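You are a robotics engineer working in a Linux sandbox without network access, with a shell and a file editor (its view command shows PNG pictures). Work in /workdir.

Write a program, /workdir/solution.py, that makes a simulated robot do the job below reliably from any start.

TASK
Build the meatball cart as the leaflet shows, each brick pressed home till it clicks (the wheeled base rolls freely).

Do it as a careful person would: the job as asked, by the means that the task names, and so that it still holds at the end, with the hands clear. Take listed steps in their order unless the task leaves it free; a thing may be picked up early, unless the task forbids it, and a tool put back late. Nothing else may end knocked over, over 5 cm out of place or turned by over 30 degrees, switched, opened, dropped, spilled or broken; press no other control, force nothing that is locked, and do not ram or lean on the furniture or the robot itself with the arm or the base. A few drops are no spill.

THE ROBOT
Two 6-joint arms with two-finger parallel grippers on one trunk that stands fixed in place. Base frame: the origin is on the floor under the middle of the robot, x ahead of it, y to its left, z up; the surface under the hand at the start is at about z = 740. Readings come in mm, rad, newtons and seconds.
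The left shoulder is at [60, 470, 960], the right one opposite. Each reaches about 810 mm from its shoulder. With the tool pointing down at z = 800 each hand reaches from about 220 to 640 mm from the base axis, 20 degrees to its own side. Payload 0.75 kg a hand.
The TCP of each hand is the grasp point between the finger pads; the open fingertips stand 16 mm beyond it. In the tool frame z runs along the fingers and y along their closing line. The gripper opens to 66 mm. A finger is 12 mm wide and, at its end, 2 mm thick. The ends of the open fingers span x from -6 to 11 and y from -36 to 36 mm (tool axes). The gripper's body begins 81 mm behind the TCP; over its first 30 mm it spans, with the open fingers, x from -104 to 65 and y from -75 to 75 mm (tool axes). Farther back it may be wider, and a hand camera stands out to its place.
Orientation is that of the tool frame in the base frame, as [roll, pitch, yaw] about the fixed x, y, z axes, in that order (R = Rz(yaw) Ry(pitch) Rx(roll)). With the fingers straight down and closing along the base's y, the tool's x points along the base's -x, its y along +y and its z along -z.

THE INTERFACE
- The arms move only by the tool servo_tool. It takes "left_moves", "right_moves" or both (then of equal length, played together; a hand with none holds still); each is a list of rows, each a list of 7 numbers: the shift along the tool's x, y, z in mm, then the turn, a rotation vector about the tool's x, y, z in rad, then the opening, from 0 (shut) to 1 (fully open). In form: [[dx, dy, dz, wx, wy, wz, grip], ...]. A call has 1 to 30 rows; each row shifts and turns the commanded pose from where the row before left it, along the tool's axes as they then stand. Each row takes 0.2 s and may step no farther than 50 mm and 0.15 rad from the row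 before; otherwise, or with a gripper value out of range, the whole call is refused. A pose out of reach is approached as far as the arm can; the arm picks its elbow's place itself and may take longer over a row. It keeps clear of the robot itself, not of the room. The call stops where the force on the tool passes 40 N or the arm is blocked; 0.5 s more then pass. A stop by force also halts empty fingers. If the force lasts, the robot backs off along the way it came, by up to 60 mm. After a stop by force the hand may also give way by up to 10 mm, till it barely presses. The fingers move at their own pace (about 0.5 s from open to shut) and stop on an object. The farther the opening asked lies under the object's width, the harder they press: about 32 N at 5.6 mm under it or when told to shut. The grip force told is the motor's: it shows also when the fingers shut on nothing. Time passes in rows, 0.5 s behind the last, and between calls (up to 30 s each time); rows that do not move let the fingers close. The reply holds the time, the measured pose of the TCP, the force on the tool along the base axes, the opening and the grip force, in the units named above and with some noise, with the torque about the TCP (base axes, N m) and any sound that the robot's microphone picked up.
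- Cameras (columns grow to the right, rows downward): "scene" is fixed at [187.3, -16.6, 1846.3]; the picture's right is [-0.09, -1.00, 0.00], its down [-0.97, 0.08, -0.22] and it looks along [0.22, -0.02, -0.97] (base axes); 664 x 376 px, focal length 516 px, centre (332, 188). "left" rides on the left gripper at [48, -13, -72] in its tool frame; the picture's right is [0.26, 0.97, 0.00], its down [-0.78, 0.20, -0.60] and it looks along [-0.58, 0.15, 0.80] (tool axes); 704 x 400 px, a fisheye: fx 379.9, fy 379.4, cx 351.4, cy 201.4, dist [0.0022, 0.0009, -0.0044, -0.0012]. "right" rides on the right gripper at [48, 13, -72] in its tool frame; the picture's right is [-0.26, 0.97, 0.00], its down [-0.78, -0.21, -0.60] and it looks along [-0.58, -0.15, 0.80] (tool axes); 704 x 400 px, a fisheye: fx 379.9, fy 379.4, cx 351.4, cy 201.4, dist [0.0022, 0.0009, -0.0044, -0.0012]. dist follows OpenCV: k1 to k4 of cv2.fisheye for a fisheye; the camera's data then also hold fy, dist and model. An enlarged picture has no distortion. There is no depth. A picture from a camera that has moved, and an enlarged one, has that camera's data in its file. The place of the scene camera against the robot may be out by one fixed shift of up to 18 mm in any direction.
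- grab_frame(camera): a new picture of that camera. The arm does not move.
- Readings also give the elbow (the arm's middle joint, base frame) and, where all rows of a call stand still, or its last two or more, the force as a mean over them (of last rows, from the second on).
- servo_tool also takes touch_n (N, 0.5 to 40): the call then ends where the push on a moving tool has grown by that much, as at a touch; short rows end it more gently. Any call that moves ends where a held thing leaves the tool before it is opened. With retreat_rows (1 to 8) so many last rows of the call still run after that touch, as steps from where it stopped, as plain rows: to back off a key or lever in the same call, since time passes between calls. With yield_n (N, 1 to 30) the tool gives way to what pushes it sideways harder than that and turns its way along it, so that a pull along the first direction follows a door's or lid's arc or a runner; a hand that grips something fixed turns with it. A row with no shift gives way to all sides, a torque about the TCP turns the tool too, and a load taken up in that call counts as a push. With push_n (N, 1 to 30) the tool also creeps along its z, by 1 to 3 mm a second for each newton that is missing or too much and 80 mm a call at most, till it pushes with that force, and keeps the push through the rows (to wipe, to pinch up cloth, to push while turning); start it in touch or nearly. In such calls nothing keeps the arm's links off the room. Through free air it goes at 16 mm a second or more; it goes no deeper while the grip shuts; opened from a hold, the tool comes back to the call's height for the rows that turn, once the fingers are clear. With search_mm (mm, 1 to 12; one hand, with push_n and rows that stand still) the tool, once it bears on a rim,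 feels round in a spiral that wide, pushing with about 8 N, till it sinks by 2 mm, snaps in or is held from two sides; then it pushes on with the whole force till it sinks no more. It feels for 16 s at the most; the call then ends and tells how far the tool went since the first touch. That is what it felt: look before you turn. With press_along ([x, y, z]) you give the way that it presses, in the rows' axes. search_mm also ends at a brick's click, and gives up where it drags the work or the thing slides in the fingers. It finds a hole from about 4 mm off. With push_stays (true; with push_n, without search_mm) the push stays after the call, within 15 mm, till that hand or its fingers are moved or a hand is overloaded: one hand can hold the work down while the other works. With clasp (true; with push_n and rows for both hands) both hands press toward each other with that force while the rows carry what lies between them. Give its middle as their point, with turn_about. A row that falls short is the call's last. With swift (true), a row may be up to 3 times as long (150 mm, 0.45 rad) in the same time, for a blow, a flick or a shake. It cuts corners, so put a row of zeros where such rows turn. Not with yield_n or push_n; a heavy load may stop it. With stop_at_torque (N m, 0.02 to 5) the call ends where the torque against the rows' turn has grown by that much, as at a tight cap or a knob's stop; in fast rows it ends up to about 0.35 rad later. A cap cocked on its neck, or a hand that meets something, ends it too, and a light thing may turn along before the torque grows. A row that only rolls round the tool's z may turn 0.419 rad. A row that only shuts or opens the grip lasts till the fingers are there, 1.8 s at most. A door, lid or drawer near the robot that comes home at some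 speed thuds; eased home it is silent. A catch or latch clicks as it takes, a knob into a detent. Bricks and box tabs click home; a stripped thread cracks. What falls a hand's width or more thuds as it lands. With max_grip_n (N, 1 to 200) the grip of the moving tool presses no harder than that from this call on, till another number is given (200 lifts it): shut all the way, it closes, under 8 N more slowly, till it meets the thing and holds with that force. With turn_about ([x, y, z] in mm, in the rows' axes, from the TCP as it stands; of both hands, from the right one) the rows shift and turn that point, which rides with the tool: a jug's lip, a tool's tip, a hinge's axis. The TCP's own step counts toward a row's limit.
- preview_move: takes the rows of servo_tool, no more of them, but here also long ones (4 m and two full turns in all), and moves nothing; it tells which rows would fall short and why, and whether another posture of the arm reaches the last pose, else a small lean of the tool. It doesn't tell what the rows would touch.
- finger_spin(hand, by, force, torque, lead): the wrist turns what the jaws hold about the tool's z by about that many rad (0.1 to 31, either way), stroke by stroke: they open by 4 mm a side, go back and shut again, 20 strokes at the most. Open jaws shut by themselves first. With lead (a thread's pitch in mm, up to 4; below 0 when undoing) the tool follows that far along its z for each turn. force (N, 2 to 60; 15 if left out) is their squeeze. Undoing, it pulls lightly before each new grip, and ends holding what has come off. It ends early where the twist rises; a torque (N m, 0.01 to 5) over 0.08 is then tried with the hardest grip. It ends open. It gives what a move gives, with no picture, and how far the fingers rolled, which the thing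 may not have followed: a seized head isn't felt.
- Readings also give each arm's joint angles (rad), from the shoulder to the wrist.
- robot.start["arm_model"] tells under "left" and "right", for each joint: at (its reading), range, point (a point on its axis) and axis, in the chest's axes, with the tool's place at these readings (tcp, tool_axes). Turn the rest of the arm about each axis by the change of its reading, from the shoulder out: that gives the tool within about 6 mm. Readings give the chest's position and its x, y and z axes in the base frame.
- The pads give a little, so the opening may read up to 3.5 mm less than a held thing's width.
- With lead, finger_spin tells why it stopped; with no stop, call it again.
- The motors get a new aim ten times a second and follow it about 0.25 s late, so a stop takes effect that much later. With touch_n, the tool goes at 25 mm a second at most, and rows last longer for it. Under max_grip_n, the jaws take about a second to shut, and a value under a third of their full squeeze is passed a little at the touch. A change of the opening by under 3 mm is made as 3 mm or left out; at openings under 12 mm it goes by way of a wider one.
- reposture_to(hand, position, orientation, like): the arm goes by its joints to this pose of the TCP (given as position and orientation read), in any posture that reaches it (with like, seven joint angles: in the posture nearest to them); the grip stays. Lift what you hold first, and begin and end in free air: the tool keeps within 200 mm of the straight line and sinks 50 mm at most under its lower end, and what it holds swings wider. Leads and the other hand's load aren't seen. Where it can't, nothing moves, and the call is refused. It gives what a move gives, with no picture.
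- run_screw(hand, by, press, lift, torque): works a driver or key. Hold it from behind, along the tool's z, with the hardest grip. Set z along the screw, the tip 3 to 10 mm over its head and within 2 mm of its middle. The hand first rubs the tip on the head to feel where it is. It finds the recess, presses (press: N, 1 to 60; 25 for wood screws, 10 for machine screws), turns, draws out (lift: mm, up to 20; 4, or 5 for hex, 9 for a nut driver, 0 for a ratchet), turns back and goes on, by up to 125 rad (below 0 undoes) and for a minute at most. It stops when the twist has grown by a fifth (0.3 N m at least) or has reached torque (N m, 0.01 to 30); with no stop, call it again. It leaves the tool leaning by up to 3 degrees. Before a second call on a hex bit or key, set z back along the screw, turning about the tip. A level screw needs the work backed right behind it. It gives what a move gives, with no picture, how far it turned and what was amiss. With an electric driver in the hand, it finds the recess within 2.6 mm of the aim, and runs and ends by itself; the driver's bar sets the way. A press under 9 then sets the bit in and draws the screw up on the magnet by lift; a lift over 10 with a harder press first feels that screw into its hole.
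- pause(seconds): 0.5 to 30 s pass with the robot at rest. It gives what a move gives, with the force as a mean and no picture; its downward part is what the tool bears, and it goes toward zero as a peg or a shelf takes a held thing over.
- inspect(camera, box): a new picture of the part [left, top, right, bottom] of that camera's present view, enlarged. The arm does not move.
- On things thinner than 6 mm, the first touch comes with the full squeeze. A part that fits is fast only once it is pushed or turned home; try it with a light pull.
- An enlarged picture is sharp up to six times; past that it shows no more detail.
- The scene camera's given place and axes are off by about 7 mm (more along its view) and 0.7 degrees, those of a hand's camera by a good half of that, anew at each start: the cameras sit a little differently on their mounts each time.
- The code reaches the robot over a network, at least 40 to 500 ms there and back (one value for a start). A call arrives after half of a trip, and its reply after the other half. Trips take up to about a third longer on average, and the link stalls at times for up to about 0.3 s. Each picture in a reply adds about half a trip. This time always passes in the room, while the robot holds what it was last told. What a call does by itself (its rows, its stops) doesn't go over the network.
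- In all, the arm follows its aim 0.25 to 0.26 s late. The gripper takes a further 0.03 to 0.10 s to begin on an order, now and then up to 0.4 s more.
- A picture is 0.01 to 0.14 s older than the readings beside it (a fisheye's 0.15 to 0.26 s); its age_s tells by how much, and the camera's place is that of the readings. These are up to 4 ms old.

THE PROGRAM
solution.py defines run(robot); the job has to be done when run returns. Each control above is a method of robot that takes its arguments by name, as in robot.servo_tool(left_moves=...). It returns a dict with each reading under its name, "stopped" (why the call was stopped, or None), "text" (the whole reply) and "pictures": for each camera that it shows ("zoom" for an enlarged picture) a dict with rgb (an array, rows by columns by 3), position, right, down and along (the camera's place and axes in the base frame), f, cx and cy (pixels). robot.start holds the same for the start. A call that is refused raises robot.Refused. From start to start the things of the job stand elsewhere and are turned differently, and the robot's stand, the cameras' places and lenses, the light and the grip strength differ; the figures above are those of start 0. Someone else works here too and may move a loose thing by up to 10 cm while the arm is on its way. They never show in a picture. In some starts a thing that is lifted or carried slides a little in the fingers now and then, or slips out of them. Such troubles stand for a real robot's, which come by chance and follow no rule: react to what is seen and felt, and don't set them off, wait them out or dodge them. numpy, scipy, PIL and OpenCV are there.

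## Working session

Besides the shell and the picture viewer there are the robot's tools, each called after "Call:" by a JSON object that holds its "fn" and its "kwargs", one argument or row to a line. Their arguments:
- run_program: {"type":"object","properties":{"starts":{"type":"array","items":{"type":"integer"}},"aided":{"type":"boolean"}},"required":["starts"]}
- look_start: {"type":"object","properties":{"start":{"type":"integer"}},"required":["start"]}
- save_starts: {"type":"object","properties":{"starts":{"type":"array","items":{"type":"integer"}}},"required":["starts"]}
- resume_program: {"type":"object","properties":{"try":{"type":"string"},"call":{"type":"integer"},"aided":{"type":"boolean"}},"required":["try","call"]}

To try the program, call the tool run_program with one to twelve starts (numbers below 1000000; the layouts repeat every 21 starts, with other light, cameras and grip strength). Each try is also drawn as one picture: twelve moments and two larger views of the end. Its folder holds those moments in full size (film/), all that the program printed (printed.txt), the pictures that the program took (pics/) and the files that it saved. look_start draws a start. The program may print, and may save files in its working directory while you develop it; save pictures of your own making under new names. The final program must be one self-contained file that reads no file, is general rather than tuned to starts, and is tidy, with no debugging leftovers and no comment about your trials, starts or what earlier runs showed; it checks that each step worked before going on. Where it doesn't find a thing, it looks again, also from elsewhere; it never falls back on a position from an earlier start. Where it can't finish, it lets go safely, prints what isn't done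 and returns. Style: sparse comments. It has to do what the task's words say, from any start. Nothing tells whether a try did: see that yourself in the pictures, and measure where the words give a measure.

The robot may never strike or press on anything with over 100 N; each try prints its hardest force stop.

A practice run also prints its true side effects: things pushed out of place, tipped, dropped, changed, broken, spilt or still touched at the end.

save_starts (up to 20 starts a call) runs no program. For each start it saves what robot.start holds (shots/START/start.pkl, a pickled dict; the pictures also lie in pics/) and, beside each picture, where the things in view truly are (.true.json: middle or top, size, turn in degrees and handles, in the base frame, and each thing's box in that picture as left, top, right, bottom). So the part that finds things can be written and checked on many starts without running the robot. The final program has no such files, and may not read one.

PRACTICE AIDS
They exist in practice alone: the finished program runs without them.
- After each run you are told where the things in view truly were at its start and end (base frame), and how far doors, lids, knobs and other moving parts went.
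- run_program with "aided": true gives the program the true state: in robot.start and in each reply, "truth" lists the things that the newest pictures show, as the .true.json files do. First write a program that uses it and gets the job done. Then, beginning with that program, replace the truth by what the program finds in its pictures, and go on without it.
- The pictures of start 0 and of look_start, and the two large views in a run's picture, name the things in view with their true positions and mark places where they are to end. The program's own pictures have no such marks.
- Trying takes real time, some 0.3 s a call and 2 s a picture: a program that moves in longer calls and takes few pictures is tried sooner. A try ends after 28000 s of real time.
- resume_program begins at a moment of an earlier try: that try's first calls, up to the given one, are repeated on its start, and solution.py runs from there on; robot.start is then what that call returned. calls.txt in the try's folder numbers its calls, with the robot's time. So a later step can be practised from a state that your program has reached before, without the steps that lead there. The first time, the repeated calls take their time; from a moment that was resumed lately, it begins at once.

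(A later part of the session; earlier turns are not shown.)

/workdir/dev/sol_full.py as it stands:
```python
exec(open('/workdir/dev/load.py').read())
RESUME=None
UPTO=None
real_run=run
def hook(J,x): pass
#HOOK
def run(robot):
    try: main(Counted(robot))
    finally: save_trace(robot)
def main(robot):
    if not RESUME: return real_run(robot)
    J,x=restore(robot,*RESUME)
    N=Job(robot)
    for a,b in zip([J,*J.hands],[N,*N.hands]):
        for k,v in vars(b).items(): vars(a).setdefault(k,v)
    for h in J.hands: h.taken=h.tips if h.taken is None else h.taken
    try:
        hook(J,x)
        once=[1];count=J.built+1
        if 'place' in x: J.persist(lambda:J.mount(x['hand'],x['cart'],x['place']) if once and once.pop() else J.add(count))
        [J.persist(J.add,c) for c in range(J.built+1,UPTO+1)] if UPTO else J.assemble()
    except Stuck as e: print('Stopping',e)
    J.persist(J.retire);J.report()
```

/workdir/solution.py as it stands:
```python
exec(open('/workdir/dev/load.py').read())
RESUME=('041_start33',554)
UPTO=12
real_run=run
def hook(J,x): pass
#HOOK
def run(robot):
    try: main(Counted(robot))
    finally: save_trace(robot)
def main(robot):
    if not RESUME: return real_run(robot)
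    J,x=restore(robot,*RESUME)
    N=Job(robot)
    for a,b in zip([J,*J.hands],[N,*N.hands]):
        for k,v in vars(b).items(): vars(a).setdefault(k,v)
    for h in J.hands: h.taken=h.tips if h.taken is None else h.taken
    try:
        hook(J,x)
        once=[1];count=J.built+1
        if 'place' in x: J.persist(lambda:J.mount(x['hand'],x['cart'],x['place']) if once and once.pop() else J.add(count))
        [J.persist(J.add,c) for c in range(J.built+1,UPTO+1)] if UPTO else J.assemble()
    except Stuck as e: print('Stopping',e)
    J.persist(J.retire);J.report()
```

```bash
cd /workdir && ls && wc -l src/*.py && cat dev/res.sh && cat dev/build.py
```

```text
dev
mont.py
pics
runs
shots
solution.py
src
src_025
src_029
src_036
src_038
start0
    97 src/1_geom.py
   241 src/2_shapes.py
   146 src/3_vision.py
   240 src/4_find.py
   139 src/5_arm.py
   260 src/6_hand.py
   345 src/7_scene.py
   292 src/8_plan.py
   676 src/9_job.py
  2436 total
#!/bin/bash
# res.sh [run call [upto]]
if [ -n "$1" ]; then sed "s/^RESUME=None/RESUME=('$1',$2)/; s/^UPTO=None/UPTO=${3:-None}/" /workdir/dev/sol_full.py > /workdir/solution.py; else cp /workdir/dev/sol_full.py /workdir/solution.py; fi
python3 -c "exec(open('/workdir/solution.py').read())"
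import glob,re,ast,builtins
src=''.join(open(f).read() for f in sorted(glob.glob('/workdir/src/*.py')))
src=''.join(l for l in src.splitlines(True) if not l.rstrip().endswith('# dbg'))
assert not re.search(r'(?<![.\w])(note|trace|checkpoint)\(|DEG|dbg',src)
tree=ast.parse(src);g={};exec(compile(src,'s','exec'),g)
names={n.id for n in ast.walk(tree) if isinstance(n,ast.Name) and isinstance(n.ctx,ast.Load)}
bound={n.id for n in ast.walk(tree) if isinstance(n,ast.Name) and isinstance(n.ctx,ast.Store)}|{a.arg for a in ast.walk(tree) if isinstance(a,ast.arg)}|{n.name for n in ast.walk(tree) if isinstance(n,(ast.FunctionDef,ast.ExceptHandler))}
print('undefined:',names-set(g)-bound-set(dir(builtins)))
attrs={n.attr for n in ast.walk(tree) if isinstance(n,ast.Attribute)}
print('unused:',[n.name for n in ast.walk(tree) if isinstance(n,ast.FunctionDef) and n.name not in names|attrs and not n.name.startswith('__')],[k for k in g if k not in names and not k.startswith('__')])
open('/workdir/solution.py','w').write(src);print(len(src.splitlines()),'lines, longest',max(map(len,src.splitlines())))
```

```bash
cd /workdir && cat src/9_job.py
```

```text
# ---------------------------------------------------------------- the job

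def lookouts(radius, height, tilt, azimuths):
    return [(azimuth, radius, height, 0, tilt, 0) for azimuth in azimuths]


# For the left arm; the right one's are mirrored.
PARK = (0.3, 333, 1050, 0, 0.44, 0)
SURVEY = lookouts(333, 1050, 0.44, (0.3, -0.12, -0.54, -0.92, -1.25)) + lookouts(450, 1020, 0.28, (-0.85, -0.5, -0.1))
SECOND_LOOKS = lookouts(280, 1050, 0.5, (0.1, -0.33, -0.73, -1.1)) + lookouts(420, 1030, 0.33, (-1.05, -0.68, -0.3, 0.15))


def thumb_spots(kind, place):
    """Where a part on the cart can be pressed without tipping the cart over an axle."""
    offsets = {WINDOW: (), SLOPE: (-14,), ROOF: (0, -43, 43)}.get(kind, (0,))
    return [apply(place, (x, 0, kind.height)).clip((-43, -99, 0), (43, 99, 999)) for x in offsets]


class Stuck(Exception):
    """The job cannot go on."""


class Seat:
    """A held part's place on the cart, with the neighbours that it has to slide down."""

    def __init__(self, hand, cart, place):
        self.hand, self.cart, self.place, self.kind = hand, cart, place, hand.load
        self.hold, self.clicks = hand.hold, hand.clicks
        self.misses, self.bias = [], np.zeros(3)
        blocks = np.array([block for block in cart.kind.blocks if block[6] > place[2, 3] + STUD_H + 1]).reshape(-1, 7)
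        foot = apply(place, self.kind.shape.points[self.kind.shape.kinds == FOOT])
        self.gate, self.aside = STUD_H, np.zeros(3)
        for way in (EX, -EX, EY, -EY):
            met = block_gaps(foot - 2 * way, blocks).min(0) < 0
            if met.any():
                self.gate = max(self.gate, blocks[met, 6].max() - place[2, 3])
                self.aside += way
        self.hops, self.rise = (6, 10) if self.gate < 10 or self.aside[0] else (6, 6) if self.aside[1] else (2, 4)
        # Beside one neighbour the part comes in at a slant and rolls the cart a little, which lines the two up.
        radial = unit((cart.pose[:3, 3] - hand.arm.shoulder) * (1, 1, 0))
        self.slant = 0.35 * radial * np.sign(radial @ cart.pose[:3, :3] @ self.aside)
        self.sill = self.gate if self.gate < 10 else STUD_H  # the height at which it may first touch something
        self.hover = 12.0 if self.aside[0] else self.sill + (2.8 if self.kind.nx > 1 else 3.8)
        # The windows stand outside the axles, where a hard push tips the cart.
        self.light_push = min(max(16, 8 + 2.6 * self.kind.nx * self.kind.ny), 13 if self.kind is WINDOW else 29 if self.kind.height > PLATE else 22)
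        self.hard_push = 24 if self.kind is WINDOW else 36
        # They, and the big round parts that a push turns in the fingers, are pushed only from below this height.
        big_round = self.kind.form == "round" and self.kind.nx > 1
        self.perch = STUD_H - 0.75 if self.kind is WINDOW else STUD_H - 0.4 if big_round else np.inf

    @property
    def clicked(self):
        return self.hand.clicks > self.clicks

    def over(self, height):
        """The fingertips' pose that holds the part so high on the way to its place."""
        way = EZ * height + self.slant * (np.clip(height, 2, self.gate + 12) - STUD_H)
        return shift(*way) @ self.cart.pose @ shift(*self.bias - self.aside * (1.5, 0.1, 0)) @ self.place @ inv(self.hand.hold)

    def offset(self):
        """The part's shift and turn from its place, in the cart's axes."""
        return gap_between(self.place, inv(self.cart.pose) @ self.hand.tips @ self.hand.hold)

    def measure(self, pic):
        """The offset of a part that touches the cart, as one picture shows it."""
        held, grid = self.hand.fingers @ self.hand.hold, np.arange(-4.5, 4.6, 1.5)
        T = held @ inv(shift(z=3) @ self.place)
        poses = T @ pose_grid(list(itertools.product(grid, grid, grid[1:-1])), [EZ * 0])
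        fit = search(pic, self.cart.kind.shape, T, poses, self.hand.blockers(pic), spread(3, 3, 2, 0.05, 0.05, 0.03), 4)
        note("  seen", gap_between(self.place, inv(fit.T) @ held) * DEG, round(fit.support, 2), round(fit.count))  # dbg
        return gap_between(self.place, inv(fit.T) @ held) if fit.support > 0.5 else np.full(6, np.inf)

    def came_along(self, before, after):
        """Whether the cart, or one of its parts, has kept its place in the picture while the hand rose."""
        T, free = self.hand.fingers @ self.hand.hold @ inv(self.place), np.ones(after.size[::-1] // SHRINK, bool)
        for shape, at in self.hand.blockers(after):
            free &= ~swell(silhouette(after, shape.solids(), at), 5)
        a, b = (np.dstack(pic.slopes(3.0))[::SHRINK, ::SHRINK] for pic in (before, after))

        def likeness(mask):
            return unit(a[mask].ravel()) @ unit(b[mask].ravel())

        whole = silhouette(after, self.cart.kind.bulk, T) & free
        note("  along", round(likeness(whole), 2), whole.sum())  # dbg
        for corners in self.cart.kind.bulk[::-1]:
            mask = silhouette(after, [corners], T) & free
            free &= ~mask
            if mask.sum() > 1000 and likeness(mask) > 0.93:
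                return True
        return likeness(whole) > 0.55

    def learn(self, offset):
        """Aims the next landing against what the earlier ones were off by."""
        self.perch += 0.05
        if np.hypot(*offset[:2]) < 4:
            self.misses.append(((offset[:3] - self.bias) * (1, 1, 0)).clip(-1.8, 1.8))
            self.bias = -np.sum(self.misses[-4:], 0) / (len(self.misses[-4:]) + 1)

    def roll_along(self):
        """A cart that the part bears on has followed the hand."""
        self.cart.pose = self.cart.pose @ shift(self.offset()[0])


class Job:
    def __init__(self, robot):
        self.hands = [Hand(robot, side) for side in ("left", "right")]
        self.scene = Scene(self.hands)
        self.planner = Planner(self.scene)
        self.built = 0  # how many of the leaflet's parts are on the cart
        self.tows = 0
        self.despaired = set()  # kinds that a search has not found

    @property
    def loose(self):
        """How many of the parts on the cart have still to click."""
        return self.built - sum(hand.clicks for hand in self.hands)

    def set_built(self, cart, count):
        self.built, cart.kind = count, cart_with(count)
        self.scene.stock = [cart.kind] + STOCK[count + 1:]

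    def lookout(self, hand, place):
        return hand.arm.from_polar(hand.arm.at_ease(np.array(place) * (hand.outward, 1, 1, 1, 1, 1)))

    def steady(self, hand):
        if hand.adrift:
            hand.glide(shift(z=35 * (hand.tips[2, 3] < TABLE + 230)) @ hand.tips)
            hand.anchor()

    def travel(self, hand, goal, still=2, grip=None):
        """Goes to a pose over whatever is in between; the other hand makes room first."""
        self.steady(hand)
        hand.grip = hand.grip if grip is None else grip
        way = self.scene.route(hand, goal, 14)
        path = [X for v, w in zip(way, way[1:]) if np.abs((v - w) * (300, 1, 1, 100, 100, 100)).max() > 0.5
                for X in eased(lambda t: hand.arm.from_polar(v + (w - v) * t), 35 if hand.load else 45)] or [goal]
        other = self.hands[hand is self.hands[0]]
        if min(apart(X, other.tips) for X in path) < 340 and apart(other.tips, self.lookout(other, PARK)) > 30:
            self.park(other)
        hand.follow(path, still)
        if np.linalg.norm((hand.tips - goal)[:3, 3]) > 7.5:  # the commanded pose is not what it is taken to be
            hand.adrift = True
            self.steady(hand)
            hand.glide(goal, still=still)
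            note("  anchored", gap_between(goal, hand.tips)[:3])  # dbg

    def park(self, hand):
        self.steady(hand)
        way = self.scene.route(hand, self.lookout(hand, PARK), 14)
        hand.follow([X for v, w in zip(way, way[1:]) if np.abs(v - w).max() > 0.01
                     for X in eased(lambda t: hand.arm.from_polar(v + (w - v) * t), 45)])

    def survey(self):
        shots = []
        for hand in self.hands:
            hand.grip = OPEN
            hand.anchor()
            self.park(hand)
        for hand in self.hands:
            pics = []
            for place in SURVEY:
                self.travel(hand, self.lookout(hand, place))
                pics.append(hand.picture())
            hand.find_fingers(pics)
            shots += [(hand, pic) for pic in pics]
        trace("shots", shots)  # dbg
        self.scene.learn(shots)
        return True

    def look(self, hand, focus=None, pic=None, **search):
        fits = self.scene.study(hand, pic or hand.inspect(), focus, **search)
        note("  look", focus.kind.name if focus else "", (round(fits[focus].support, 2), round(fits[focus].count)) if focus in fits else "not seen" if focus else "")  # dbg
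        return focus in fits

    def vantage(self, hand, point, distance, roll=0.0):
        """A pose from which the hand's camera sees a point, or None."""
        camera, azimuth = inv(hand.fingers), np.arctan2(*(point - hand.arm.shoulder)[1::-1])
        for tilt in (0.35, 0.15, 0.55, -0.05, -0.25):
            R = rot(EZ * azimuth) @ rot(EY * tilt) @ DOWN @ rot(EZ * roll)
            X = pose(R, point - R @ apply(camera, (0, -0.1 * distance, distance)))
            if hand.arm.reaches(X) and self.scene.clearance(apply(X, hand.outline()), self.scene.blocks()) > 20:
                return X

    def glance(self, point, roll, **search):
        """Looks at a point with the nearer hand that can, and returns that hand."""
        for hand in sorted(self.hands, key=lambda hand: np.linalg.norm(point - hand.arm.shoulder)):
            X = self.vantage(hand, point, 240, roll)
            if X is not None:
                self.travel(hand, X, grip=OPEN)
                self.look(hand, **search)
                return hand

    def confirm(self, part):
        """Looks from other sides for a part that did not show, and forgets it if it still does not."""
        for roll in (0.0, 1.2, -1.2):
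            if part in self.scene.parts and part.unseen:
                self.glance(part.pose[:3, 3], roll, focus=part)
        if part in self.scene.parts and part.unseen:
            self.scene.remove(part)

    def search(self, kind):
        """Looks for a missing part round where it was last, then over the whole table."""
        scene = self.scene
        if kind in scene.last_seen:
            middle = level(scene.last_seen[kind])[:3, 3] + 20 * EZ
            ring = [(middle + 110 * way, 0.0) for way in circle(5)]
            for point, roll in [(middle, 0.0), (middle, 1.3), (middle, -1.3), *ring]:
                if kind in scene.missing():
                    self.glance(point, roll, sought=kind, around=point)
        for place, hand in itertools.product(SECOND_LOOKS + SURVEY, self.hands):
            if kind in scene.missing():
                self.travel(hand, self.lookout(hand, place))
                self.look(hand, sought=kind)
        if kind in scene.missing():
            self.despaired.add(kind)

    def locate(self, *needed):
        """Accounts for all parts. Returns those of the kinds needed."""
        scene = self.scene
        for part in list(scene.parts):
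            self.confirm(part)
        for kind in scene.missing():
            if kind not in self.despaired or kind in needed and not scene.of_kind(kind):
                self.search(kind)
        for kind in needed:
            if not scene.of_kind(kind):
                raise Stuck(f"the {kind.name} is nowhere to be seen")
        return [scene.of_kind(kind) for kind in needed]

    def rise_over(self, part, X):
        """How far to lift the hand from a part, so that its camera sees the part well."""
        return max(TABLE + 55 - X[2, 3], part.blocks[:, 6].max() + 7 - X[2, 3], 24)

    def pick(self, move):
        hand, part, grasp, planned = move.hand, move.part, move.grasp, move.part.pose
        note("pick", part.kind.name, hand.side, part.pose[:2, 3].round(), "cost", round(move.cost), "tilt", grasp.tilt, "off", grasp.offset, "z", grasp.pose[2, 3].round(1), "open", move.opening, "STUDS" * grasp.on_studs, "ASTRAY" * int(part.astray))  # dbg
        part.misses.append(planned @ grasp.pose)
        self.travel(hand, shift(z=self.rise_over(part, planned @ grasp.pose)) @ planned @ grasp.pose, grip=move.opening)
        if not self.look(hand, part):
            raise Trouble(f"the {part.kind.name} was not where it had been")
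        if apart(planned, part.pose) > 15 or self.planner.take(hand, part, grasp).cost >= NO_WAY:
            raise Trouble(f"the {part.kind.name} needs another grip")
        self.straddle(hand, part, grasp)
        part.unseen = True
        hand.close_on(part.kind, part.pose, grasp)
        self.scene.remove(part)
        note("  shut", hand.opening, hand.reply[hand.side + "_grip_force"])  # dbg
        hand.glide(shift(z=20) @ hand.tips, still=1)
        self.look(hand)

    def straddle(self, hand, part, grasp):
        """Lowers the open fingers round a part."""
        gap, X = (hand.grip - grasp.width) / 2, part.pose @ grasp.pose
        up, corner = unit(EZ - X[2, 1] * X[:3, 1]), 5 * abs(X[2, 0])
        upright = pose(X[:3, :3].T @ np.c_[np.cross(X[:3, 1], up), X[:3, 1], up])
        above = max(((apply(part.pose, part.kind.corners) - X[:3, 3]) @ up).max() + 3 + corner / 2, 5)
        grounded = int(grasp.on_studs or X[2, 3] < TABLE + 1 + corner)
        near = (0.8, 0.8, 1.5) if grasp.on_studs else (1.5, 0.25 + 0.2 * gap, 1.5)

        def goal(height, across=0.0):
            return shift(*up * (height - grounded)) @ part.pose @ grasp.pose @ shift(0, across)

        for across in (0, 0, 0.8, -0.8, 1.6, -1.6):
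            if gap < 4 or hand.tips[2, 3] < goal(above)[2, 3]:
                hand.glide(goal(above), still=1)
                seen, eye = self.look(hand, part), (hand.tips @ inv(hand.fingers))[:3, 3]
                if not seen and not (part in self.scene.parts and self.scene.hides(part, eye)):
                    break
                hand.settle(goal(above, across), near, upright)
                hand.sink(goal(0, across))
            else:
                hand.glide(goal(0), 8, still=1)
            for n in range(5):
                x, y, z = (inv(goal(0, across) @ upright) @ hand.tips @ upright)[:3, 3]
                note("  at", np.array([x, y, z]), hand.force.round())  # dbg
                if z > 3.5 and (hand.force[2] > 7 or n or gap < 4):
                    break
                if abs(x) < 1.5 + n / 2 and abs(y) < 2.5 and -1 - n / 4 - grounded < z < 1.8 + n / 4:
                    return
                hand.retrim(0.7, shift(z=z * (hand.force[2] > 8)) @ goal(0, across))
                hand.sink(goal(0, across), 8)
        raise Trouble(f"the fingers do not get round the {part.kind.name}")

    def release(self, hand, gap, rise):
        hand.load = None
        hand.relax()
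        hand.set_grip(min(hand.grasp.width + 2 * min(gap, hand.grasp.gaps[0]), OPEN))
        hand.glide(shift(z=rise) @ hand.tips, 8, still=1)
< truncated lines 291-347 >
... seat.clicked)  # dbg
            seat.roll_along()
            if seat.clicked:
                break
            if not self.sits(seat):
                return False
        return True

    def sits(self, seat):
        """Whether a part that has not clicked has gone onto its studs; if not, it is lifted again."""
        hand = seat.hand
        offset = seat.measure(hand.inspect())
        if seat.kind.nx == 1 and abs(offset[2] - STUD_H) < 2.2:
            hand.deepen(offset[2] - STUD_H)
            offset = seat.measure(hand.pic)
        deep = offset[2] < (3.2 if seat.offset()[2] < 2.1 else 2.2)
        square = np.hypot(*offset[:2]) < (2.2 if deep else 0.45) and np.hypot(*offset[3:5]) < 0.1
        if square and offset[2] < min(4, seat.perch + 0.1) or self.lift_off(seat, hand.pic):
            return True
        seat.learn(offset)
        self.scene.loosen(seat.cart, 3)
        self.watch(seat, hand.pic)
        return False

    def lift_off(self, seat, before):
        """Lifts a part off the studs. Tells if it is on them after all; the cart, which came up too, is then set down."""
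        hand = seat.hand
        hand.relax()
        if seat.clicked:
            return True
        trim = hand.trim  # it holds for the next landing too
        hand.glide(seat.over(max(seat.hover + 4, seat.offset()[2] + 8)), 8, still=1)
        hand.trim = trim
        if hand.clicks == seat.clicks and not seat.came_along(before, hand.picture()):
            hand.inspect(hand.pic)
            return False
        note("  CAME UP")  # dbg
        hand.glide(seat.over(0.5), 5, still=1)
        return True

    def engage(self, seat):
        """Brings a held part onto its studs."""
        hand = seat.hand
        self.travel(hand, seat.over(seat.cart.kind.height + STUD_H + 14 - seat.place[2, 3]))
        self.watch(seat)
        hand.glide(seat.over(seat.gate + 4), 8, still=1)
        self.watch(seat)
        strayed = self.strayed(seat.cart)
        for _ in range(16):
            X = seat.over(0)
            if not hand.arm.reaches(X) or self.planner.room(X, hand.grasp.width + 2, self.scene.blocks()) < 0.3:
                raise Trouble(f"the {seat.kind.name} cannot be pressed on as it is held")
            if abs(self.strayed(seat.cart) - strayed) > 45:
                raise Trouble("the cart is rolling away")
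            if seat.offset()[2] > seat.gate - 2 > 10:
                self.thread(seat)
            if self.land(seat):
                return
        raise Trouble(f"the {seat.kind.name} does not find its studs")

    def press_home(self, seat):
        """Presses a part that has clicked a little harder, so that it is right home."""
        hand = seat.hand
        hand.bear(min(hand.force[2] + 4 * min(seat.kind.ny, 2), seat.hard_push, 30), seat.over(-4)[2, 3])
        note("  home", seat.offset()[:3], hand.force[2])  # dbg
        if hand.holding:
            seat.roll_along()
            if seat.kind.ny > 1:
                self.roll_back(seat)

    def touch(self, hand, cart, spot):
        """Sets the shut fingertips on a spot of the cart. Returns their pose on it, or None if they cannot get there."""
        T = None if cart.unseen else self.planner.thumb_pose(hand, cart, spot)
        if T is not None:
            self.travel(hand, shift(z=STUD_H + 20) @ cart.pose @ T, still=3, grip=0.0)
            hand.settle(shift(z=STUD_H + 7) @ cart.pose @ T, (1.2, 1.2, 2))
            hand.sink(cart.pose @ T)
        return T

    def withdraw(self, hand, cart):
        hand.relax()
        hand.glide(shift(z=25) @ hand.tips, 8, still=1)
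        self.scene.loosen(cart, 3)
        self.look(hand, cart)

    def thumb(self, hand, cart, spot, blow):
        """Presses on a spot of the cart with the shut fingertips; the last push is harder by a blow (N)."""
        clicks, T = hand.clicks, self.touch(hand, cart, spot)
        if T is None:
            return
        floor = (cart.pose @ T)[2, 3] - 4
        hand.bear(38, floor)
        if hand.clicks > clicks:
            hand.bear(hand.force[2] + 6, floor)
        elif hand.force[2] > 20 and blow:
            hand.lean(blow)
        note("  thumb", spot, gap_between(cart.pose @ T, hand.tips)[:3], hand.force, "CLICK" * (hand.clicks - clicks))  # dbg
        self.withdraw(hand, cart)

    def spots(self, near):
        """Where the cart can be pressed, the nearest to a point of it first."""
        spots = [spot for _, kind, place in LEAFLET[:self.built] for spot in thumb_spots(kind, place)]
        return sorted(spots or [DECK * EZ], key=lambda spot: np.linalg.norm(spot - near))

    def secure(self, hand, cart, near):
        """Presses on the cart's parts till all that came loose have clicked again."""
        for spot in self.spots(near):
            if self.loose > 0:
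                self.confirm(cart)
                self.thumb(hand, cart, spot, 0)

    def strayed(self, cart):
        """How far the cart has to roll to be back at its site."""
        return (inv(cart.pose) @ self.planner.site)[0, 3]

    def tow(self, hand, cart):
        """Rolls the cart back to its site under the shut fingertips. Tells if they could get at it."""
        for spot in self.spots(cart.kind.height * EZ):
            T, way = self.touch(hand, cart, spot), shift(self.strayed(cart))
            if T is not None:
                note("tow", spot, way[0, 3], gap_between(cart.pose @ T, hand.tips)[:3], hand.force)  # dbg
                hand.bear(9, (cart.pose @ T)[2, 3] - 2)
                start = shift(z=-4) @ hand.tips
                hand.follow(eased(lambda t: between(start, cart.pose @ way @ inv(cart.pose) @ start, t), 4), still=1)
                cart.pose = cart.pose @ way
                note("  towed", gap_between(cart.pose @ T, hand.tips)[:3], hand.force)  # dbg
                self.withdraw(hand, cart)
                note("  left", self.strayed(cart))  # dbg
                return True

    def roll_back(self, seat):
        """Rolls a cart that has strayed back to its site, by the part just pressed on."""
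        way = self.strayed(seat.cart)
        if abs(way) > 18:
            note("  roll back", way)  # dbg
            seat.hand.relax()
            with contextlib.suppress(Trouble):
                seat.hand.glide(seat.cart.pose @ shift(way) @ inv(seat.cart.pose) @ seat.hand.tips, 4, still=1)
            seat.roll_along()

    def mount(self, hand, cart, place):
        seat, pops = Seat(hand, cart, place), hand.pops
        note("mount", seat.kind.name, "gate", round(seat.gate, 1), seat.aside, "roll", hand.arm.joints(seat.over(0))[5].round(2))  # dbg
        checkpoint(self, locals())  # dbg
        try:
            self.engage(seat)
        except Trouble:
            near = hand.holding and cart in self.scene.parts and seat.offset()[2] < 25
            if near and not seat.clicked:
                hand.relax()
            if not (seat.clicked or near and self.lift_off(seat, hand.picture())):
                raise
            if not seat.clicked:
                hand.bear(seat.hard_push, seat.over(-1.5)[2, 3])
        if seat.clicked and hand.holding and seat.kind is not WINDOW:
            self.press_home(seat)
        self.set_built(cart, self.built + 1)
        self.scene.loosen(cart, 3)
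        with contextlib.suppress(Trouble):
            self.release(hand, 2, 30)
            self.look(hand, cart)
        for blow, spot in itertools.product((8, 15, 22), thumb_spots(seat.kind, place)):
            if not seat.clicked or blow == 8 and (seat.kind is COUNTER or self.loose > 0):
                with contextlib.suppress(Trouble):
                    self.thumb(hand, cart, spot, blow * (not seat.clicked))
        if not seat.clicked and self.has_fallen(place):
            raise Trouble(f"the {seat.kind.name} has come off")
        if hand.pops > pops:
            self.secure(hand, cart, place[:3, 3])

    def has_fallen(self, place):
        """Whether the cart looks as it did before the last part went on; that part is then missing again."""
        (cart, *_), = self.locate(self.scene.stock[0])
        hand = self.glance((cart.pose @ place)[:3, 3], 0.0, focus=cart)
        if not hand or cart.unseen:
            return False
        view = self.scene.view(hand, hand.pic)
        without, whole = (view.agreement(cart_with(self.built + n), inv(view.camera) @ cart.pose) for n in (-1, 0))
        note("  there?", whole - without)  # dbg
        if without > whole + 30:
            self.scene.last_seen[STOCK[self.built]] = cart.pose @ place
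            self.set_built(cart, self.built - 1)
            return True

    def shift_part(self, move):
        if not move:
            raise Trouble("there is no way to take a part")
        self.pick(move)
        self.put_down(move.hand, move.goal)

    def clearing(self, W, depth):
        """A move for a part that has fallen, or that lies deeper than that in the berth of a cart at W."""
        parts, inside = self.planner.in_the_way(W[None, :3, 3])
        order = sorted(zip(parts, inside[0]), key=lambda pair: -pair[1] - pair[0].pose[2, 3])
        return next(filter(None, (self.planner.rescue(part) for part, by in order
                                  if (part.astray or by > depth) and len(part.misses) < 4)), None)

    def set_up(self):
        """Brings the base to a place where one hand can reach all of it."""
        (base, *_), = self.locate(BASE)
        move = self.planner.choose_site(base)
        first = self.clearing(move.goal, 0) if move else self.planner.rescue(base) or self.planner.way_for(base)
        self.shift_part(first or move)
        return not first

    def add(self, count):
        """Does the next thing towards a cart with that many parts on. Tells whether it has them."""
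        if self.built >= count:
            return True
        planner, (_, kind, place) = self.planner, LEAFLET[self.built]
        (cart, *_), parts = self.locate(self.scene.stock[0], kind)
        move = self.clearing(cart.pose, 20)
        if not move and min(len(part.misses) for part in parts) >= 4:
            del parts[0].misses[0]
            move = planner.thin_out(parts[0], parts[0].pose)
        if move:
            return self.shift_part(move)
        if abs(self.strayed(cart)) > 25 and self.tows < 8 and self.tow(planner.builder, cart):
            self.tows += 1
            return False
        for hand in sorted(self.hands, key=lambda hand: hand is not planner.builder):
            if seatings := planner.seatings(hand, cart, kind, place):
                planner.builder = hand
                break
        else:
            raise Stuck("the cart is out of reach")
        move = best(planner.direct(hand, part, seatings) for part in parts)
        if move:
            self.pick(move)
            self.mount(hand, cart, move.goal)
            return True

        def judge(part, W):
            cost = planner.direct(hand, part, seatings, W).cost
            nearer = apart(W, shift(*hand.arm.shoulder)) < apart(part.pose, shift(*hand.arm.shoulder)) - 30
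            return min(25.0, cost - seatings[0][0].cost - seatings[0][1]) if cost < NO_WAY or nearer else NO_WAY

        move = best(planner.transfer(part, functools.partial(judge, part)) for part in parts)
        for part in [] if move else parts:
            part.unseen = True
            self.confirm(part)
        self.shift_part(move or best(map(planner.way_for, self.scene.of_kind(kind))))

    def check(self):
        """Looks the cart over, and presses again if a part is still loose."""
        (cart, *_), = self.locate(self.scene.stock[0])
        self.secure(self.planner.builder, cart, cart.kind.height * EZ)
        return True

    def stow(self, hand):
        """Sets a held part down on the nearest free spot, or else where it was taken."""
        part = Part(hand.load, level(hand.tips @ hand.hold))
        move = self.planner.rescue(part, [Move(0.0, hand, part, Grasp(inv(hand.hold), hand.grasp.width), None)])
        try:
            self.put_down(hand, move.goal if move else hand.taken @ hand.hold)
        except Trouble:
            if hand.load and hand.reply["stopped"]:  # it has come down on something, and is left there
                self.scene.last_seen[hand.load] = hand.tips
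                self.release(hand, 3.5, 40)
            raise

    def recover(self):
        """Gets both hands empty and into free air."""
        for hand in self.hands:
            if hand.load and not hand.holding:
                note("LOST", hand.load.name, hand.opening, hand.tips[:3, 3])  # dbg
                self.scene.last_seen[hand.load], hand.load = hand.tips, None
            if hand.grip == 0 and not hand.load and hand.opening > 3:
                hand.set_grip(min(hand.opening + 6, OPEN))
            if hand.tips[2, 3] < TABLE + 50:
                hand.glide(shift(z=45) @ hand.tips)
            if hand.load:
                self.stow(hand)

    def persist(self, action, *args):
        """Repeats an action till it says that it is done, with a fresh start after each trouble."""
        troubled, reason = False, "too many tries"
        for _ in range(20):
            try:
                if troubled:
                    self.recover()
                troubled = False
                if action(*args):
                    return
            except (Trouble, ValueError, cv2.error) as trouble:
                note("TROUBLE", trouble)  # dbg
                if not isinstance(trouble, Trouble): import traceback; note("BUG", traceback.format_exc())  # dbg
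                troubled, reason = True, trouble
        raise Stuck(reason)

    def build(self):
        self.persist(self.survey)
        note("missing", [kind.name for kind in self.scene.missing()])  # dbg
        self.persist(self.set_up)
        self.assemble()

    def assemble(self):
        for count in range(self.built + 1, len(LEAFLET) + 1):
            checkpoint(self)  # dbg
            self.persist(self.add, count)
            note("DONE", count - 1, STOCK[count].name, "loose", self.loose, "cpu", round(time.process_time()))  # dbg
        self.persist(self.check)

    def retire(self):
        """Lets go of everything and takes both hands away."""
        self.recover()
        for hand in self.hands:
            self.park(hand)
        return True

    def report(self):
        for step, kind, _ in LEAFLET[self.built:]:
            print(f"Not done: the {kind.name} of step {step}.")
        if self.loose > 0:
            print(f"Not done: {self.loose} of the parts came loose and did not click again.")
        elif self.built == len(LEAFLET):
            print("The cart is built, and every part has clicked.")


def run(robot):
    job = Job(robot)
    try:
        job.build()
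    except Stuck as reason:
        print(f"Stopping: {reason}.")
    try:
        job.persist(job.retire)
    except Stuck as reason:
        print(f"Not done: the hands are not clear, as {reason}.")
    job.report()
```

```bash
cd /workdir && sed -n 288,352p src/9_job.py
```

```text
        hand.relax()
        hand.set_grip(min(hand.grasp.width + 2 * min(gap, hand.grasp.gaps[0]), OPEN))
        hand.glide(shift(z=rise) @ hand.tips, 8, still=1)

    def put_down(self, hand, W):
        kind = hand.load
        note("put", kind.name, W[:2, 3].round(), round(tilt_of(W), 2))  # dbg
        self.travel(hand, shift(z=25) @ W @ inv(hand.hold))
        hand.refit(hand.picture())
        self.look(hand, pic=hand.pic)
        if self.scene.clearance(apply(W, np.vstack([kind.sole, kind.bulk[0]])), self.scene.blocks()) < 3:
            raise Trouble(f"the place for the {kind.name} is taken")
        hand.glide(shift(z=-2) @ W @ inv(hand.hold), 8)
        part = self.scene.add(kind, hand.tips @ hand.hold)
        note("  down", gap_between(hand.tips @ hand.hold, W) * DEG, hand.force)  # dbg
        if tilt_of(W) > 0.1:
            part.pose = settled(kind, hand.tips @ hand.hold)
        part.unseen = True
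        self.release(hand, 3.5, self.rise_over(part, hand.tips))
        self.look(hand, part)

    def watch(self, seat, pic=None):
        if not self.look(seat.hand, seat.cart, pic):
            raise Trouble("the cart is not where it was")
        if np.linalg.norm(gap_between(seat.hold, seat.hand.hold)[3:]) > 0.1:
            raise Trouble(f"the {seat.kind.name} has turned in the fingers")

    def thread(self, seat):
        """Lowers a part past the tall neighbours that stand close to its place."""
        hand = seat.hand
        for _ in range(10):
            hand.settle(seat.over(seat.gate + 3), np.array([0.5, 0.6, 1.4]) + np.abs(seat.aside), hand.hold, slant=seat.slant)
            hand.sink(seat.over(seat.gate - 5))
            self.scene.loosen(seat.cart, 2)
            self.watch(seat)
            note("  thread", seat.offset() * DEG, hand.force.round())  # dbg
            if seat.offset()[2] < seat.gate - 2.5 and np.linalg.norm(seat.offset()[3:5]) < 0.035:
                return
            hand.glide(seat.over(seat.gate + 7), 8, still=1)
            self.watch(seat)
        raise Trouble(f"the {seat.kind.name} does not pass its neighbours")

    def land(self, seat):
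        """Sets a part on its studs and presses. Tells whether it has gone onto them; if not, it is lifted again."""
        hand = seat.hand
        hand.settle(seat.over(seat.hover), (0.6, 0.6, 1.3), hand.hold, seat.hops, seat.rise, seat.slant)
        if seat.offset()[2] > seat.gate - 3 > seat.hover:  # it has come down on a neighbour
            hand.glide(seat.over(seat.gate + 7), 8, still=1)
            self.watch(seat)
            return False
        hand.sink(seat.over(seat.sill - 3.7))
        perched = seat.offset()[2] > seat.perch
        for force, floor in ((0 if perched else seat.light_push, -2), (seat.hard_push, -1.5)):
            first = seat.offset(), hand.force  # dbg
            if force and not seat.clicked:
                hand.bear(force, seat.over(floor)[2, 3])
            note("  land" if floor == -2 else "  hard", first[0][:3], first[1][2], "->", seat.offset()[:3], hand.force[2], "CLICK" * seat.clicked)  # dbg
            if not seat.clicked:  # no click must fall into the time of a picture, which brings no sound
                hand.lean(-max(hand.force[2] / 2, 4))
                note("  eased", seat.offset()[:3], hand.force[2], "CLICK" * seat.clicked)  # dbg
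            seat.roll_along()
            if seat.clicked:
                break
            if not self.sits(seat):
                return False
```

```bash
cd /workdir && cat src/6_hand.py
```

```text
# ---------------------------------------------------------------- moving a hand

# How far the aim of each joint leads its reading at rest, and by how much friction widens that.
SAG = np.array([0, -16, -11.5, 0, 4, 0]) * 1e-3
FRICTION = np.array([2.7, 12, 8, 2.5, 5, 2.5]) * 1e-3
# How far the aims of shoulder and elbow have to lead for each N mm of load.
GIVE = np.array([0, 1 / 230, 1 / 200, 0, 0, 0]) * 1e-3
JOINTS, PITCHING = np.arange(6), np.array([0, 1, 1, 0, 1, 0])


class Trouble(Exception):
    """Something went otherwise than planned; the step is taken up again."""


def rows_needed(A, B, step, turn):
    gap = gap_between(A, B)
    return max(np.linalg.norm(gap[:3]) / step, np.linalg.norm(gap[3:]) / turn)


def eased(curve, step):
    """Poses along a curve that start and end gently, at most step mm apart."""
    probes = [curve(t) for t in np.linspace(0, 1, 7)]
    n = int(np.ceil(6 * max(rows_needed(A, B, step, 0.13) for A, B in zip(probes, probes[1:])))) + 2
    pace = np.minimum(np.minimum(np.arange(n) + 1.5, np.arange(n)[::-1] + 0.6), 2.4)
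    return [curve(t) for t in np.cumsum(pace) / pace.sum()]


class Hand:
    def __init__(self, robot, side):
        self.robot, self.side, self.reply = robot, side, robot.start
        self.outward = 1 if side == "left" else -1
        self.arm = Arm(robot.start["arm_model"][side], np.array(robot.start["chest position"]))
        self.leads = np.array([SAG - FRICTION, SAG + FRICTION])
        self.aim, self.grip, self.adrift = self.q, self.opening, True
        self.goal, self.trim = self.q, SAG  # the joint angles last gone for, and the lead that their aim had
        self.mounts = []
        self.fingers = None  # the fingertips in the camera's frame
        self.load, self.hold = None, None  # the kind of part held, and its pose in the fingertips' frame
        self.grasp, self.taken = None, None  # how and where it was taken
        self.gripped = None  # its pose after the last slide
        self.clicks, self.pops = 0, 0  # bricks heard to go home and stay so, and bricks heard to come loose
        self.pic = None

    @property
    def read(self):
        turn = Rotation.from_euler("xyz", self.reply[self.side + "_orientation"])
        return pose(turn.as_matrix(), self.reply[self.side + "_position"])

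    @property
    def q(self):
        return self.arm.angles(self.read)

    @property
    def tips(self):
        return self.arm.tips(self.q)

    @property
    def opening(self):
        return self.reply[self.side + "_opening"]

    @property
    def force(self):
        return np.array(self.reply[self.side + "_contact_force"])

    def ask(self, call, **arguments):
        try:
            reply = getattr(self.robot, call)(**arguments)
        except self.robot.Refused as refusal:
            self.aim, self.adrift = self.q, True
            raise Trouble(refusal) from refusal
        heard = str(reply.get("heard"))
        self.clicks += heard.count("click") - heard.count("pop")
        self.pops += heard.count("pop")
        return reply

    def play(self, aims):
        """Sends the hand through joint aims, one row each where the rows allow it."""
        rows, here = [], self.arm.chain(self.aim)[0]
        for aim in aims:
            n = int(rows_needed(here, self.arm.chain(aim)[0], 48, 0.143)) + 1
            for q in np.linspace(self.aim, aim, n + (n > 1) + 1)[1:]:
                there = self.arm.chain(q)[0]
                rows.append([*twist(inv(here) @ there).tolist(), float(np.clip(self.grip / OPEN, 0, 1))])
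                here = there
            self.aim = aim
        for first in range(0, len(rows), 30):
            self.reply = self.ask("servo_tool", **{self.side + "_moves": rows[first:first + 30]})
            trace("step", self.side, self.aim, self.q, self.tips, self.force, self.opening)  # dbg
            slipped = self.load and self.grip == 0 and not self.holding
            if self.reply["stopped"] or slipped and first + 30 < len(rows):
                self.aim, self.adrift = self.q, True
                raise Trouble(self.reply["stopped"] or "the grip is lost")
        if np.abs(self.aim - self.q).max() > 0.15:
            self.aim, self.adrift = self.q, True
            raise Trouble("the arm does not follow")
        if rows and slipped:
            raise Trouble("the grip is lost")

    def anchor(self):
        """Makes the commanded pose known again; needs free air."""
        T = self.arm.chain(self.q + SAG)[0]
        self.reply = self.ask(
            "reposture_to", hand=self.side, position=T[:3, 3].tolist(), like=list(self.reply[self.side + "_joint angles"]),
            orientation=Rotation.from_matrix(T[:3, :3]).as_euler("xyz").tolist())
        self.aim, self.adrift = self.arm.angles(T), False

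    def follow(self, path, still=0):
        """Takes the fingertips through poses, each joint's aim leading it by what its friction takes."""
        qs = np.array([self.q] + [self.arm.joints(X) for X in path])
        lead, aims, run = (self.aim - qs[0]).clip(*self.leads), [], np.zeros(6)
        for q, change in zip(qs[1:], np.diff(qs, axis=0)):
            run = np.where(run * change < 0, 0, run) + change
            lead = np.where(np.abs(run) > 0.002, self.leads[(run > 0).astype(int), JOINTS], lead)
            aims.append(q + lead)
        self.goal, self.trim = qs[-1], lead
        self.play(aims + aims[-1:] * still)
        trace("lead", self.side, self.q, run, lead, self.aim - self.q, gap_between(self.tips, path[-1]), still)  # dbg
        learned = (np.abs(run) > 0.02) * 0.4 * (self.aim - self.q - lead).clip(-0.008, 0.008)
        self.leads[(run > 0).astype(int), JOINTS] += learned * (not self.adrift)
        self.leads = np.sort(self.leads, axis=0)

    def glide(self, X, step=12.0, still=0):
        start = self.tips
        self.follow(eased(lambda t: between(start, X, t), step), still)

    def sink(self, X, rise=0.0, slant=0.0):
        """Comes down on a pose in one sweep, with the lead learned so far; may first rise to start afresh."""
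        start, self.goal, aims = self.goal, self.arm.joints(X), []
        if rise:
            start = self.arm.joints(shift(*rise * (EZ + slant)) @ X)
            band = np.diff(self.leads, axis=0)[0] * np.sign(start - self.goal) * PITCHING
            aims = [start + self.trim + band] * 3 + [start + self.trim]
        rows = int(np.linalg.norm((self.arm.tips(start) - X)[:3, 3]) / 3.5) + 1
        self.play([*aims, *np.linspace(start, self.goal, rows + 1)[1:] + self.trim, self.goal + self.trim])

    def retrim(self, gain, X):
        self.trim = self.trim + gain * (self.arm.joints(X) - self.q)

    def settle(self, X, near, at=np.eye(4), hops=6, rise=10.0, slant=0.0):
        """Hops onto a pose until a frame on the hand is near it, axis by axis (mm), or something is in the way."""
        for n in range(hops):
            self.sink(X, rise, slant)
            if self.force[2] > 12 and self.tips[2, 3] > X[2, 3] + 1.5:
                note("  bump", gap_between(X, self.tips)[:3], self.force)  # dbg
                return
            self.retrim(max(0.8 - 0.3 * n, 0.3), X)
            miss = inv(X @ at) @ self.tips @ at
            if (np.abs(miss[:3, 3]) < np.array(near) * (1 + n / hops)).all() and abs(yaw_of(miss)) < 0.008:
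                break
        trace("settled", n, miss[:3, 3])  # dbg

    def lean(self, newtons):
        """Presses down by about that much more; a stop by force just ends it."""
        levers = self.arm.levers(self.q, self.tips[:3, 3])[2, 6:12]
        with contextlib.suppress(Trouble):
            self.play([self.aim - levers * GIVE * newtons * part for part in (0.5, 1)])

    def bear(self, force, floor):
        """Pushes down harder and harder, till something clicks, the force is reached or the fingertips are too low."""
        clicks = self.clicks
        for _ in range(12):
            spare = min(force - self.force[2], 37 - np.linalg.norm(self.force))
            if self.clicks > clicks or spare < 1 or self.tips[2, 3] < floor or self.reply["stopped"]:
                break
            self.lean(min(spare, 6))

        self.grip = opening
        self.play([self.aim])

    def picture(self):
        pic = self.pic = Picture(self.ask("inspect", camera=self.side, box=[150, 0, 550, 400])["pictures"]["zoom"])
        self.mounts.append(twist(inv(self.read) @ pic.T))
        pic.q = self.arm.angles(pic.T @ inv(from_twist(np.median(self.mounts, 0))))
        pic.opening = self.opening
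        pic.call = trace("call")  # dbg
        return pic

    def inspect(self, pic=None):
        """A picture, from which the hold on the load is brought up to date."""
        pic = pic or self.picture()
        if self.load and not (self.holding and self.refit(pic)):
            raise Trouble(f"the {self.load.name} is not seen in the fingers")
        return pic

    def find_fingers(self, pics):
        """Learns from the fingers' outline how the camera sits on the hand."""
        shape, grid = finger_shape(pics[0].opening), np.arange(-13.5, 13.6, 1.5)
        shape.planes = []
        told = inv(from_twist(np.median(self.mounts, 0))) @ TIPS
        poses, doubt = told @ pose_grid(list(itertools.product(grid, repeat=3)), [EZ * 0]), spread(9, 9, 9, *[0.01] * 3)
        best = max((search(pic, shape, told, poses, (), doubt, 4) for pic in pics[:3]), key=lambda fit: fit.support)
        fits = [refine(pic, shape, best.T, (), told, doubt) for pic in pics]
        fits = sorted(fits, key=lambda fit: -fit.support)[:4]
        self.fingers = told @ from_twist(np.mean([twist(inv(told) @ fit.T) for fit in fits], 0))
        note("fingers", self.side, [round(f.support, 2) for f in fits], twist(inv(told) @ self.fingers)[:3], np.std([f.T[:3, 3] for f in fits], 0))  # dbg

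    def relax(self):
        with contextlib.suppress(Trouble):
            self.play([self.q + self.leads.mean(0)])

    def close_on(self, kind, W, grasp):
        """Shuts the fingers on a part at pose W; the pads centre and square it."""
        off = twist(inv(W @ grasp.pose) @ self.tips) * (1, 0, 1, 0, 1, grasp.spins)
        self.set_grip(0.0)
        self.grasp = grasp
        if not self.holding:
            raise Trouble(f"the fingers shut to {self.opening} mm on the {kind.name}")
        self.load, self.taken = kind, self.tips
        self.hold = self.gripped = inv(grasp.pose @ from_twist(off))

    @property
    def holding(self):
        return self.grip == 0 and -4.5 < self.opening - self.grasp.width < 1.5

    def refit(self, pic):
        """Measures how the load sits between the fingers, where it may have slid. Tells if it was seen."""
        shape, blockers = self.load.shape, [(finger_shape(pic.opening), self.fingers)]
        axes, spin = both_axes(self.hold[:3, :3]), 0.06 if self.grasp.spins else 0.015
        T = self.fingers @ self.gripped
        fit = refine(pic, shape, T, blockers, T, axes.T @ spread(1.0, 0.5, 0.5, 0.015, 0.015, spin) @ axes)
        slides = [(x, 0, z) for x in np.arange(-9, 9.1, 1.5) for z in np.arange(-6, 12.1, 1.5)]
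        poses = self.fingers @ pose_grid(slides, np.outer(np.arange(-6, 7) * 0.06, EY)) @ self.gripped
        slid = search(pic, shape, T, poses, blockers, axes.T @ spread(3, 0.5, 3, 0.015, 0.1, spin) @ axes, 3)
        note("  held", round(fit.support, 2), round(fit.count), twist(inv(self.fingers) @ fit.T @ inv(self.gripped)) * DEG, "| slid", round(slid.support, 2), twist(inv(self.fingers) @ slid.T @ inv(self.gripped)) * DEG if slid.support > fit.support + 0.04 else "")  # dbg
        if slid.support > max(0.5, fit.support + 0.1):
            note("  SLID", twist(inv(self.fingers) @ slid.T @ inv(self.gripped)) * DEG)  # dbg
            fit, self.gripped = slid, inv(self.fingers) @ slid.T
        trace("held", pic.call, self.load.name, fit.T, fit.support)  # dbg
        if fit.support > 0.45:
            self.hold = inv(self.fingers) @ fit.T
            if self.load.nx == 1 and unit(fit.T[:3, 3]) @ fit.T[:3, 2] < -0.5:
                self.check_stud(pic, fit, blockers)
        return fit.support > 0.45

    def check_stud(self, pic, fit, blockers):
        """A 1x1 round brick that has fallen may have been stood up on its stud."""
        shape, doubt = self.load.shape.lying(pose(DOWN)), spread(1, 1, 1, 0.02, 0.02, 0.02)
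        starts = [shift(*unit(fit.T[:3, 3]) * depth) @ fit.T @ pose(DOWN, BRICK * EZ) for depth in (-3, 0, 3)]
        other = max((refine(pic, shape, T, blockers, T, doubt) for T in starts), key=lambda each: each.support)
        if other.support > fit.support + 0.11:
            self.hold = self.gripped = inv(self.fingers) @ other.T
            raise Trouble(f"the {self.load.name} is upside down")

    def deepen(self, by):
        """Moves the hold along the camera's line of sight, where the picture of a small part tells little."""
        ray = self.hold[:3, 3] - inv(self.fingers)[:3, 3]
        change = shift(*ray * (by, 0, by) / ray[2])
        self.hold, self.gripped = change @ self.hold, change @ self.gripped

    def blockers(self, pic):
        held = [(self.load.shape, self.fingers @ self.hold)] if self.load else []
        return [(finger_shape(pic.opening), self.fingers)] + held

    def outline(self, opening=None):
        """Points on the hand and its load, in the fingertips' frame."""
        points = hand_points(round(self.opening if opening is None else opening, 1))
        return np.vstack([points, apply(self.hold, np.vstack([self.load.sole, self.load.bulk[0]]))]) if self.load else points
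```

```bash
cd /workdir && ls runs | tail -32 | tr '\n' ' '; cat dev/nn.sh; cat dev/sum.py; ls runs/044_start33 | head -20
```

```text
037_start17 037_start18 037_start19 037_start2 037_start21 037_start24 037_start25 037_start27 038_start22 038_start23 038_start26 038_start28 038_start29 038_start30 038_start31 038_start32 038_start48 039_start48 040_start48 041_start33 041_start34 041_start35 041_start36 041_start37 041_start38 041_start39 041_start40 041_start42 041_start43 042_start34 043_start34 044_start33 #!/bin/bash
# nn.sh run from to [drop]
awk -F'[][]' -v a=$2 -v b=$3 '$2>=a && $2<=b' /workdir/runs/$1/notes.txt | grep -v -E "${4:-xxxx}" | sed -E 's/ +/ /g; s/\[ /[/g; s/ \]/]/g; s/([0-9]\.[0-9])[0-9]+/\1/g; s/\.([] ])/\1/g; s/ (brick|plate)//; s/^\[([0-9]+)\]/\1/' | cut -c1-115
# sum.py run-prefix : one compact line of events per start
import sys,glob,re
for d in sorted(glob.glob(f'/workdir/runs/{sys.argv[1]}*'),key=lambda d:int(d.split('start')[-1])):
    try: L=open(d+'/notes.txt').read().splitlines()
    except OSError: continue
    out=[];c=dict(land=0,thread=0,put=0)
    for l in L:
        call,t=l[1:].split('] ',1);t=t.strip();w=t.split()[0]
        if w in c: c[w]+=1
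        if w=='DONE':
            out.append(t.split()[1]+(f"t{c['thread']}" if c['thread']>1 else '')+(f"l{c['land']}" if c['land']>1 else '')+(f"p{c['put']}" if c['put']>1 else ''));c=dict.fromkeys(c,0)
        elif w in('TROUBLE','LOST','MOVED','gone:','FALLEN'): out.append(f"<{call} {t.replace('TROUBLE ','').replace('the ','')[:48]}>")
        elif w=='missing' and '[]' not in t: out.append(t)
        elif w=='SLID': out.append(f'<{call} slid>')
        elif w in('hard','thumb'): out.append(w[0].upper()+('' if 'CLICK' in t else '-'))
        elif w=='roll': out.append('R')
        elif w=='heard' and 'click' not in t: out.append(f'<{call} {t[6:26]}>')
    print(d.split('/')[-1],'calls',call,' '.join(out)[:int(sys.argv[2]) if len(sys.argv)>2 else 700]);print()
calls.txt
ck_581.pkl
ck_653.pkl
ck_689.pkl
ck_711.pkl
film
film.png
notes.txt
pics
printed.txt
solution.py
trace.pkl
```

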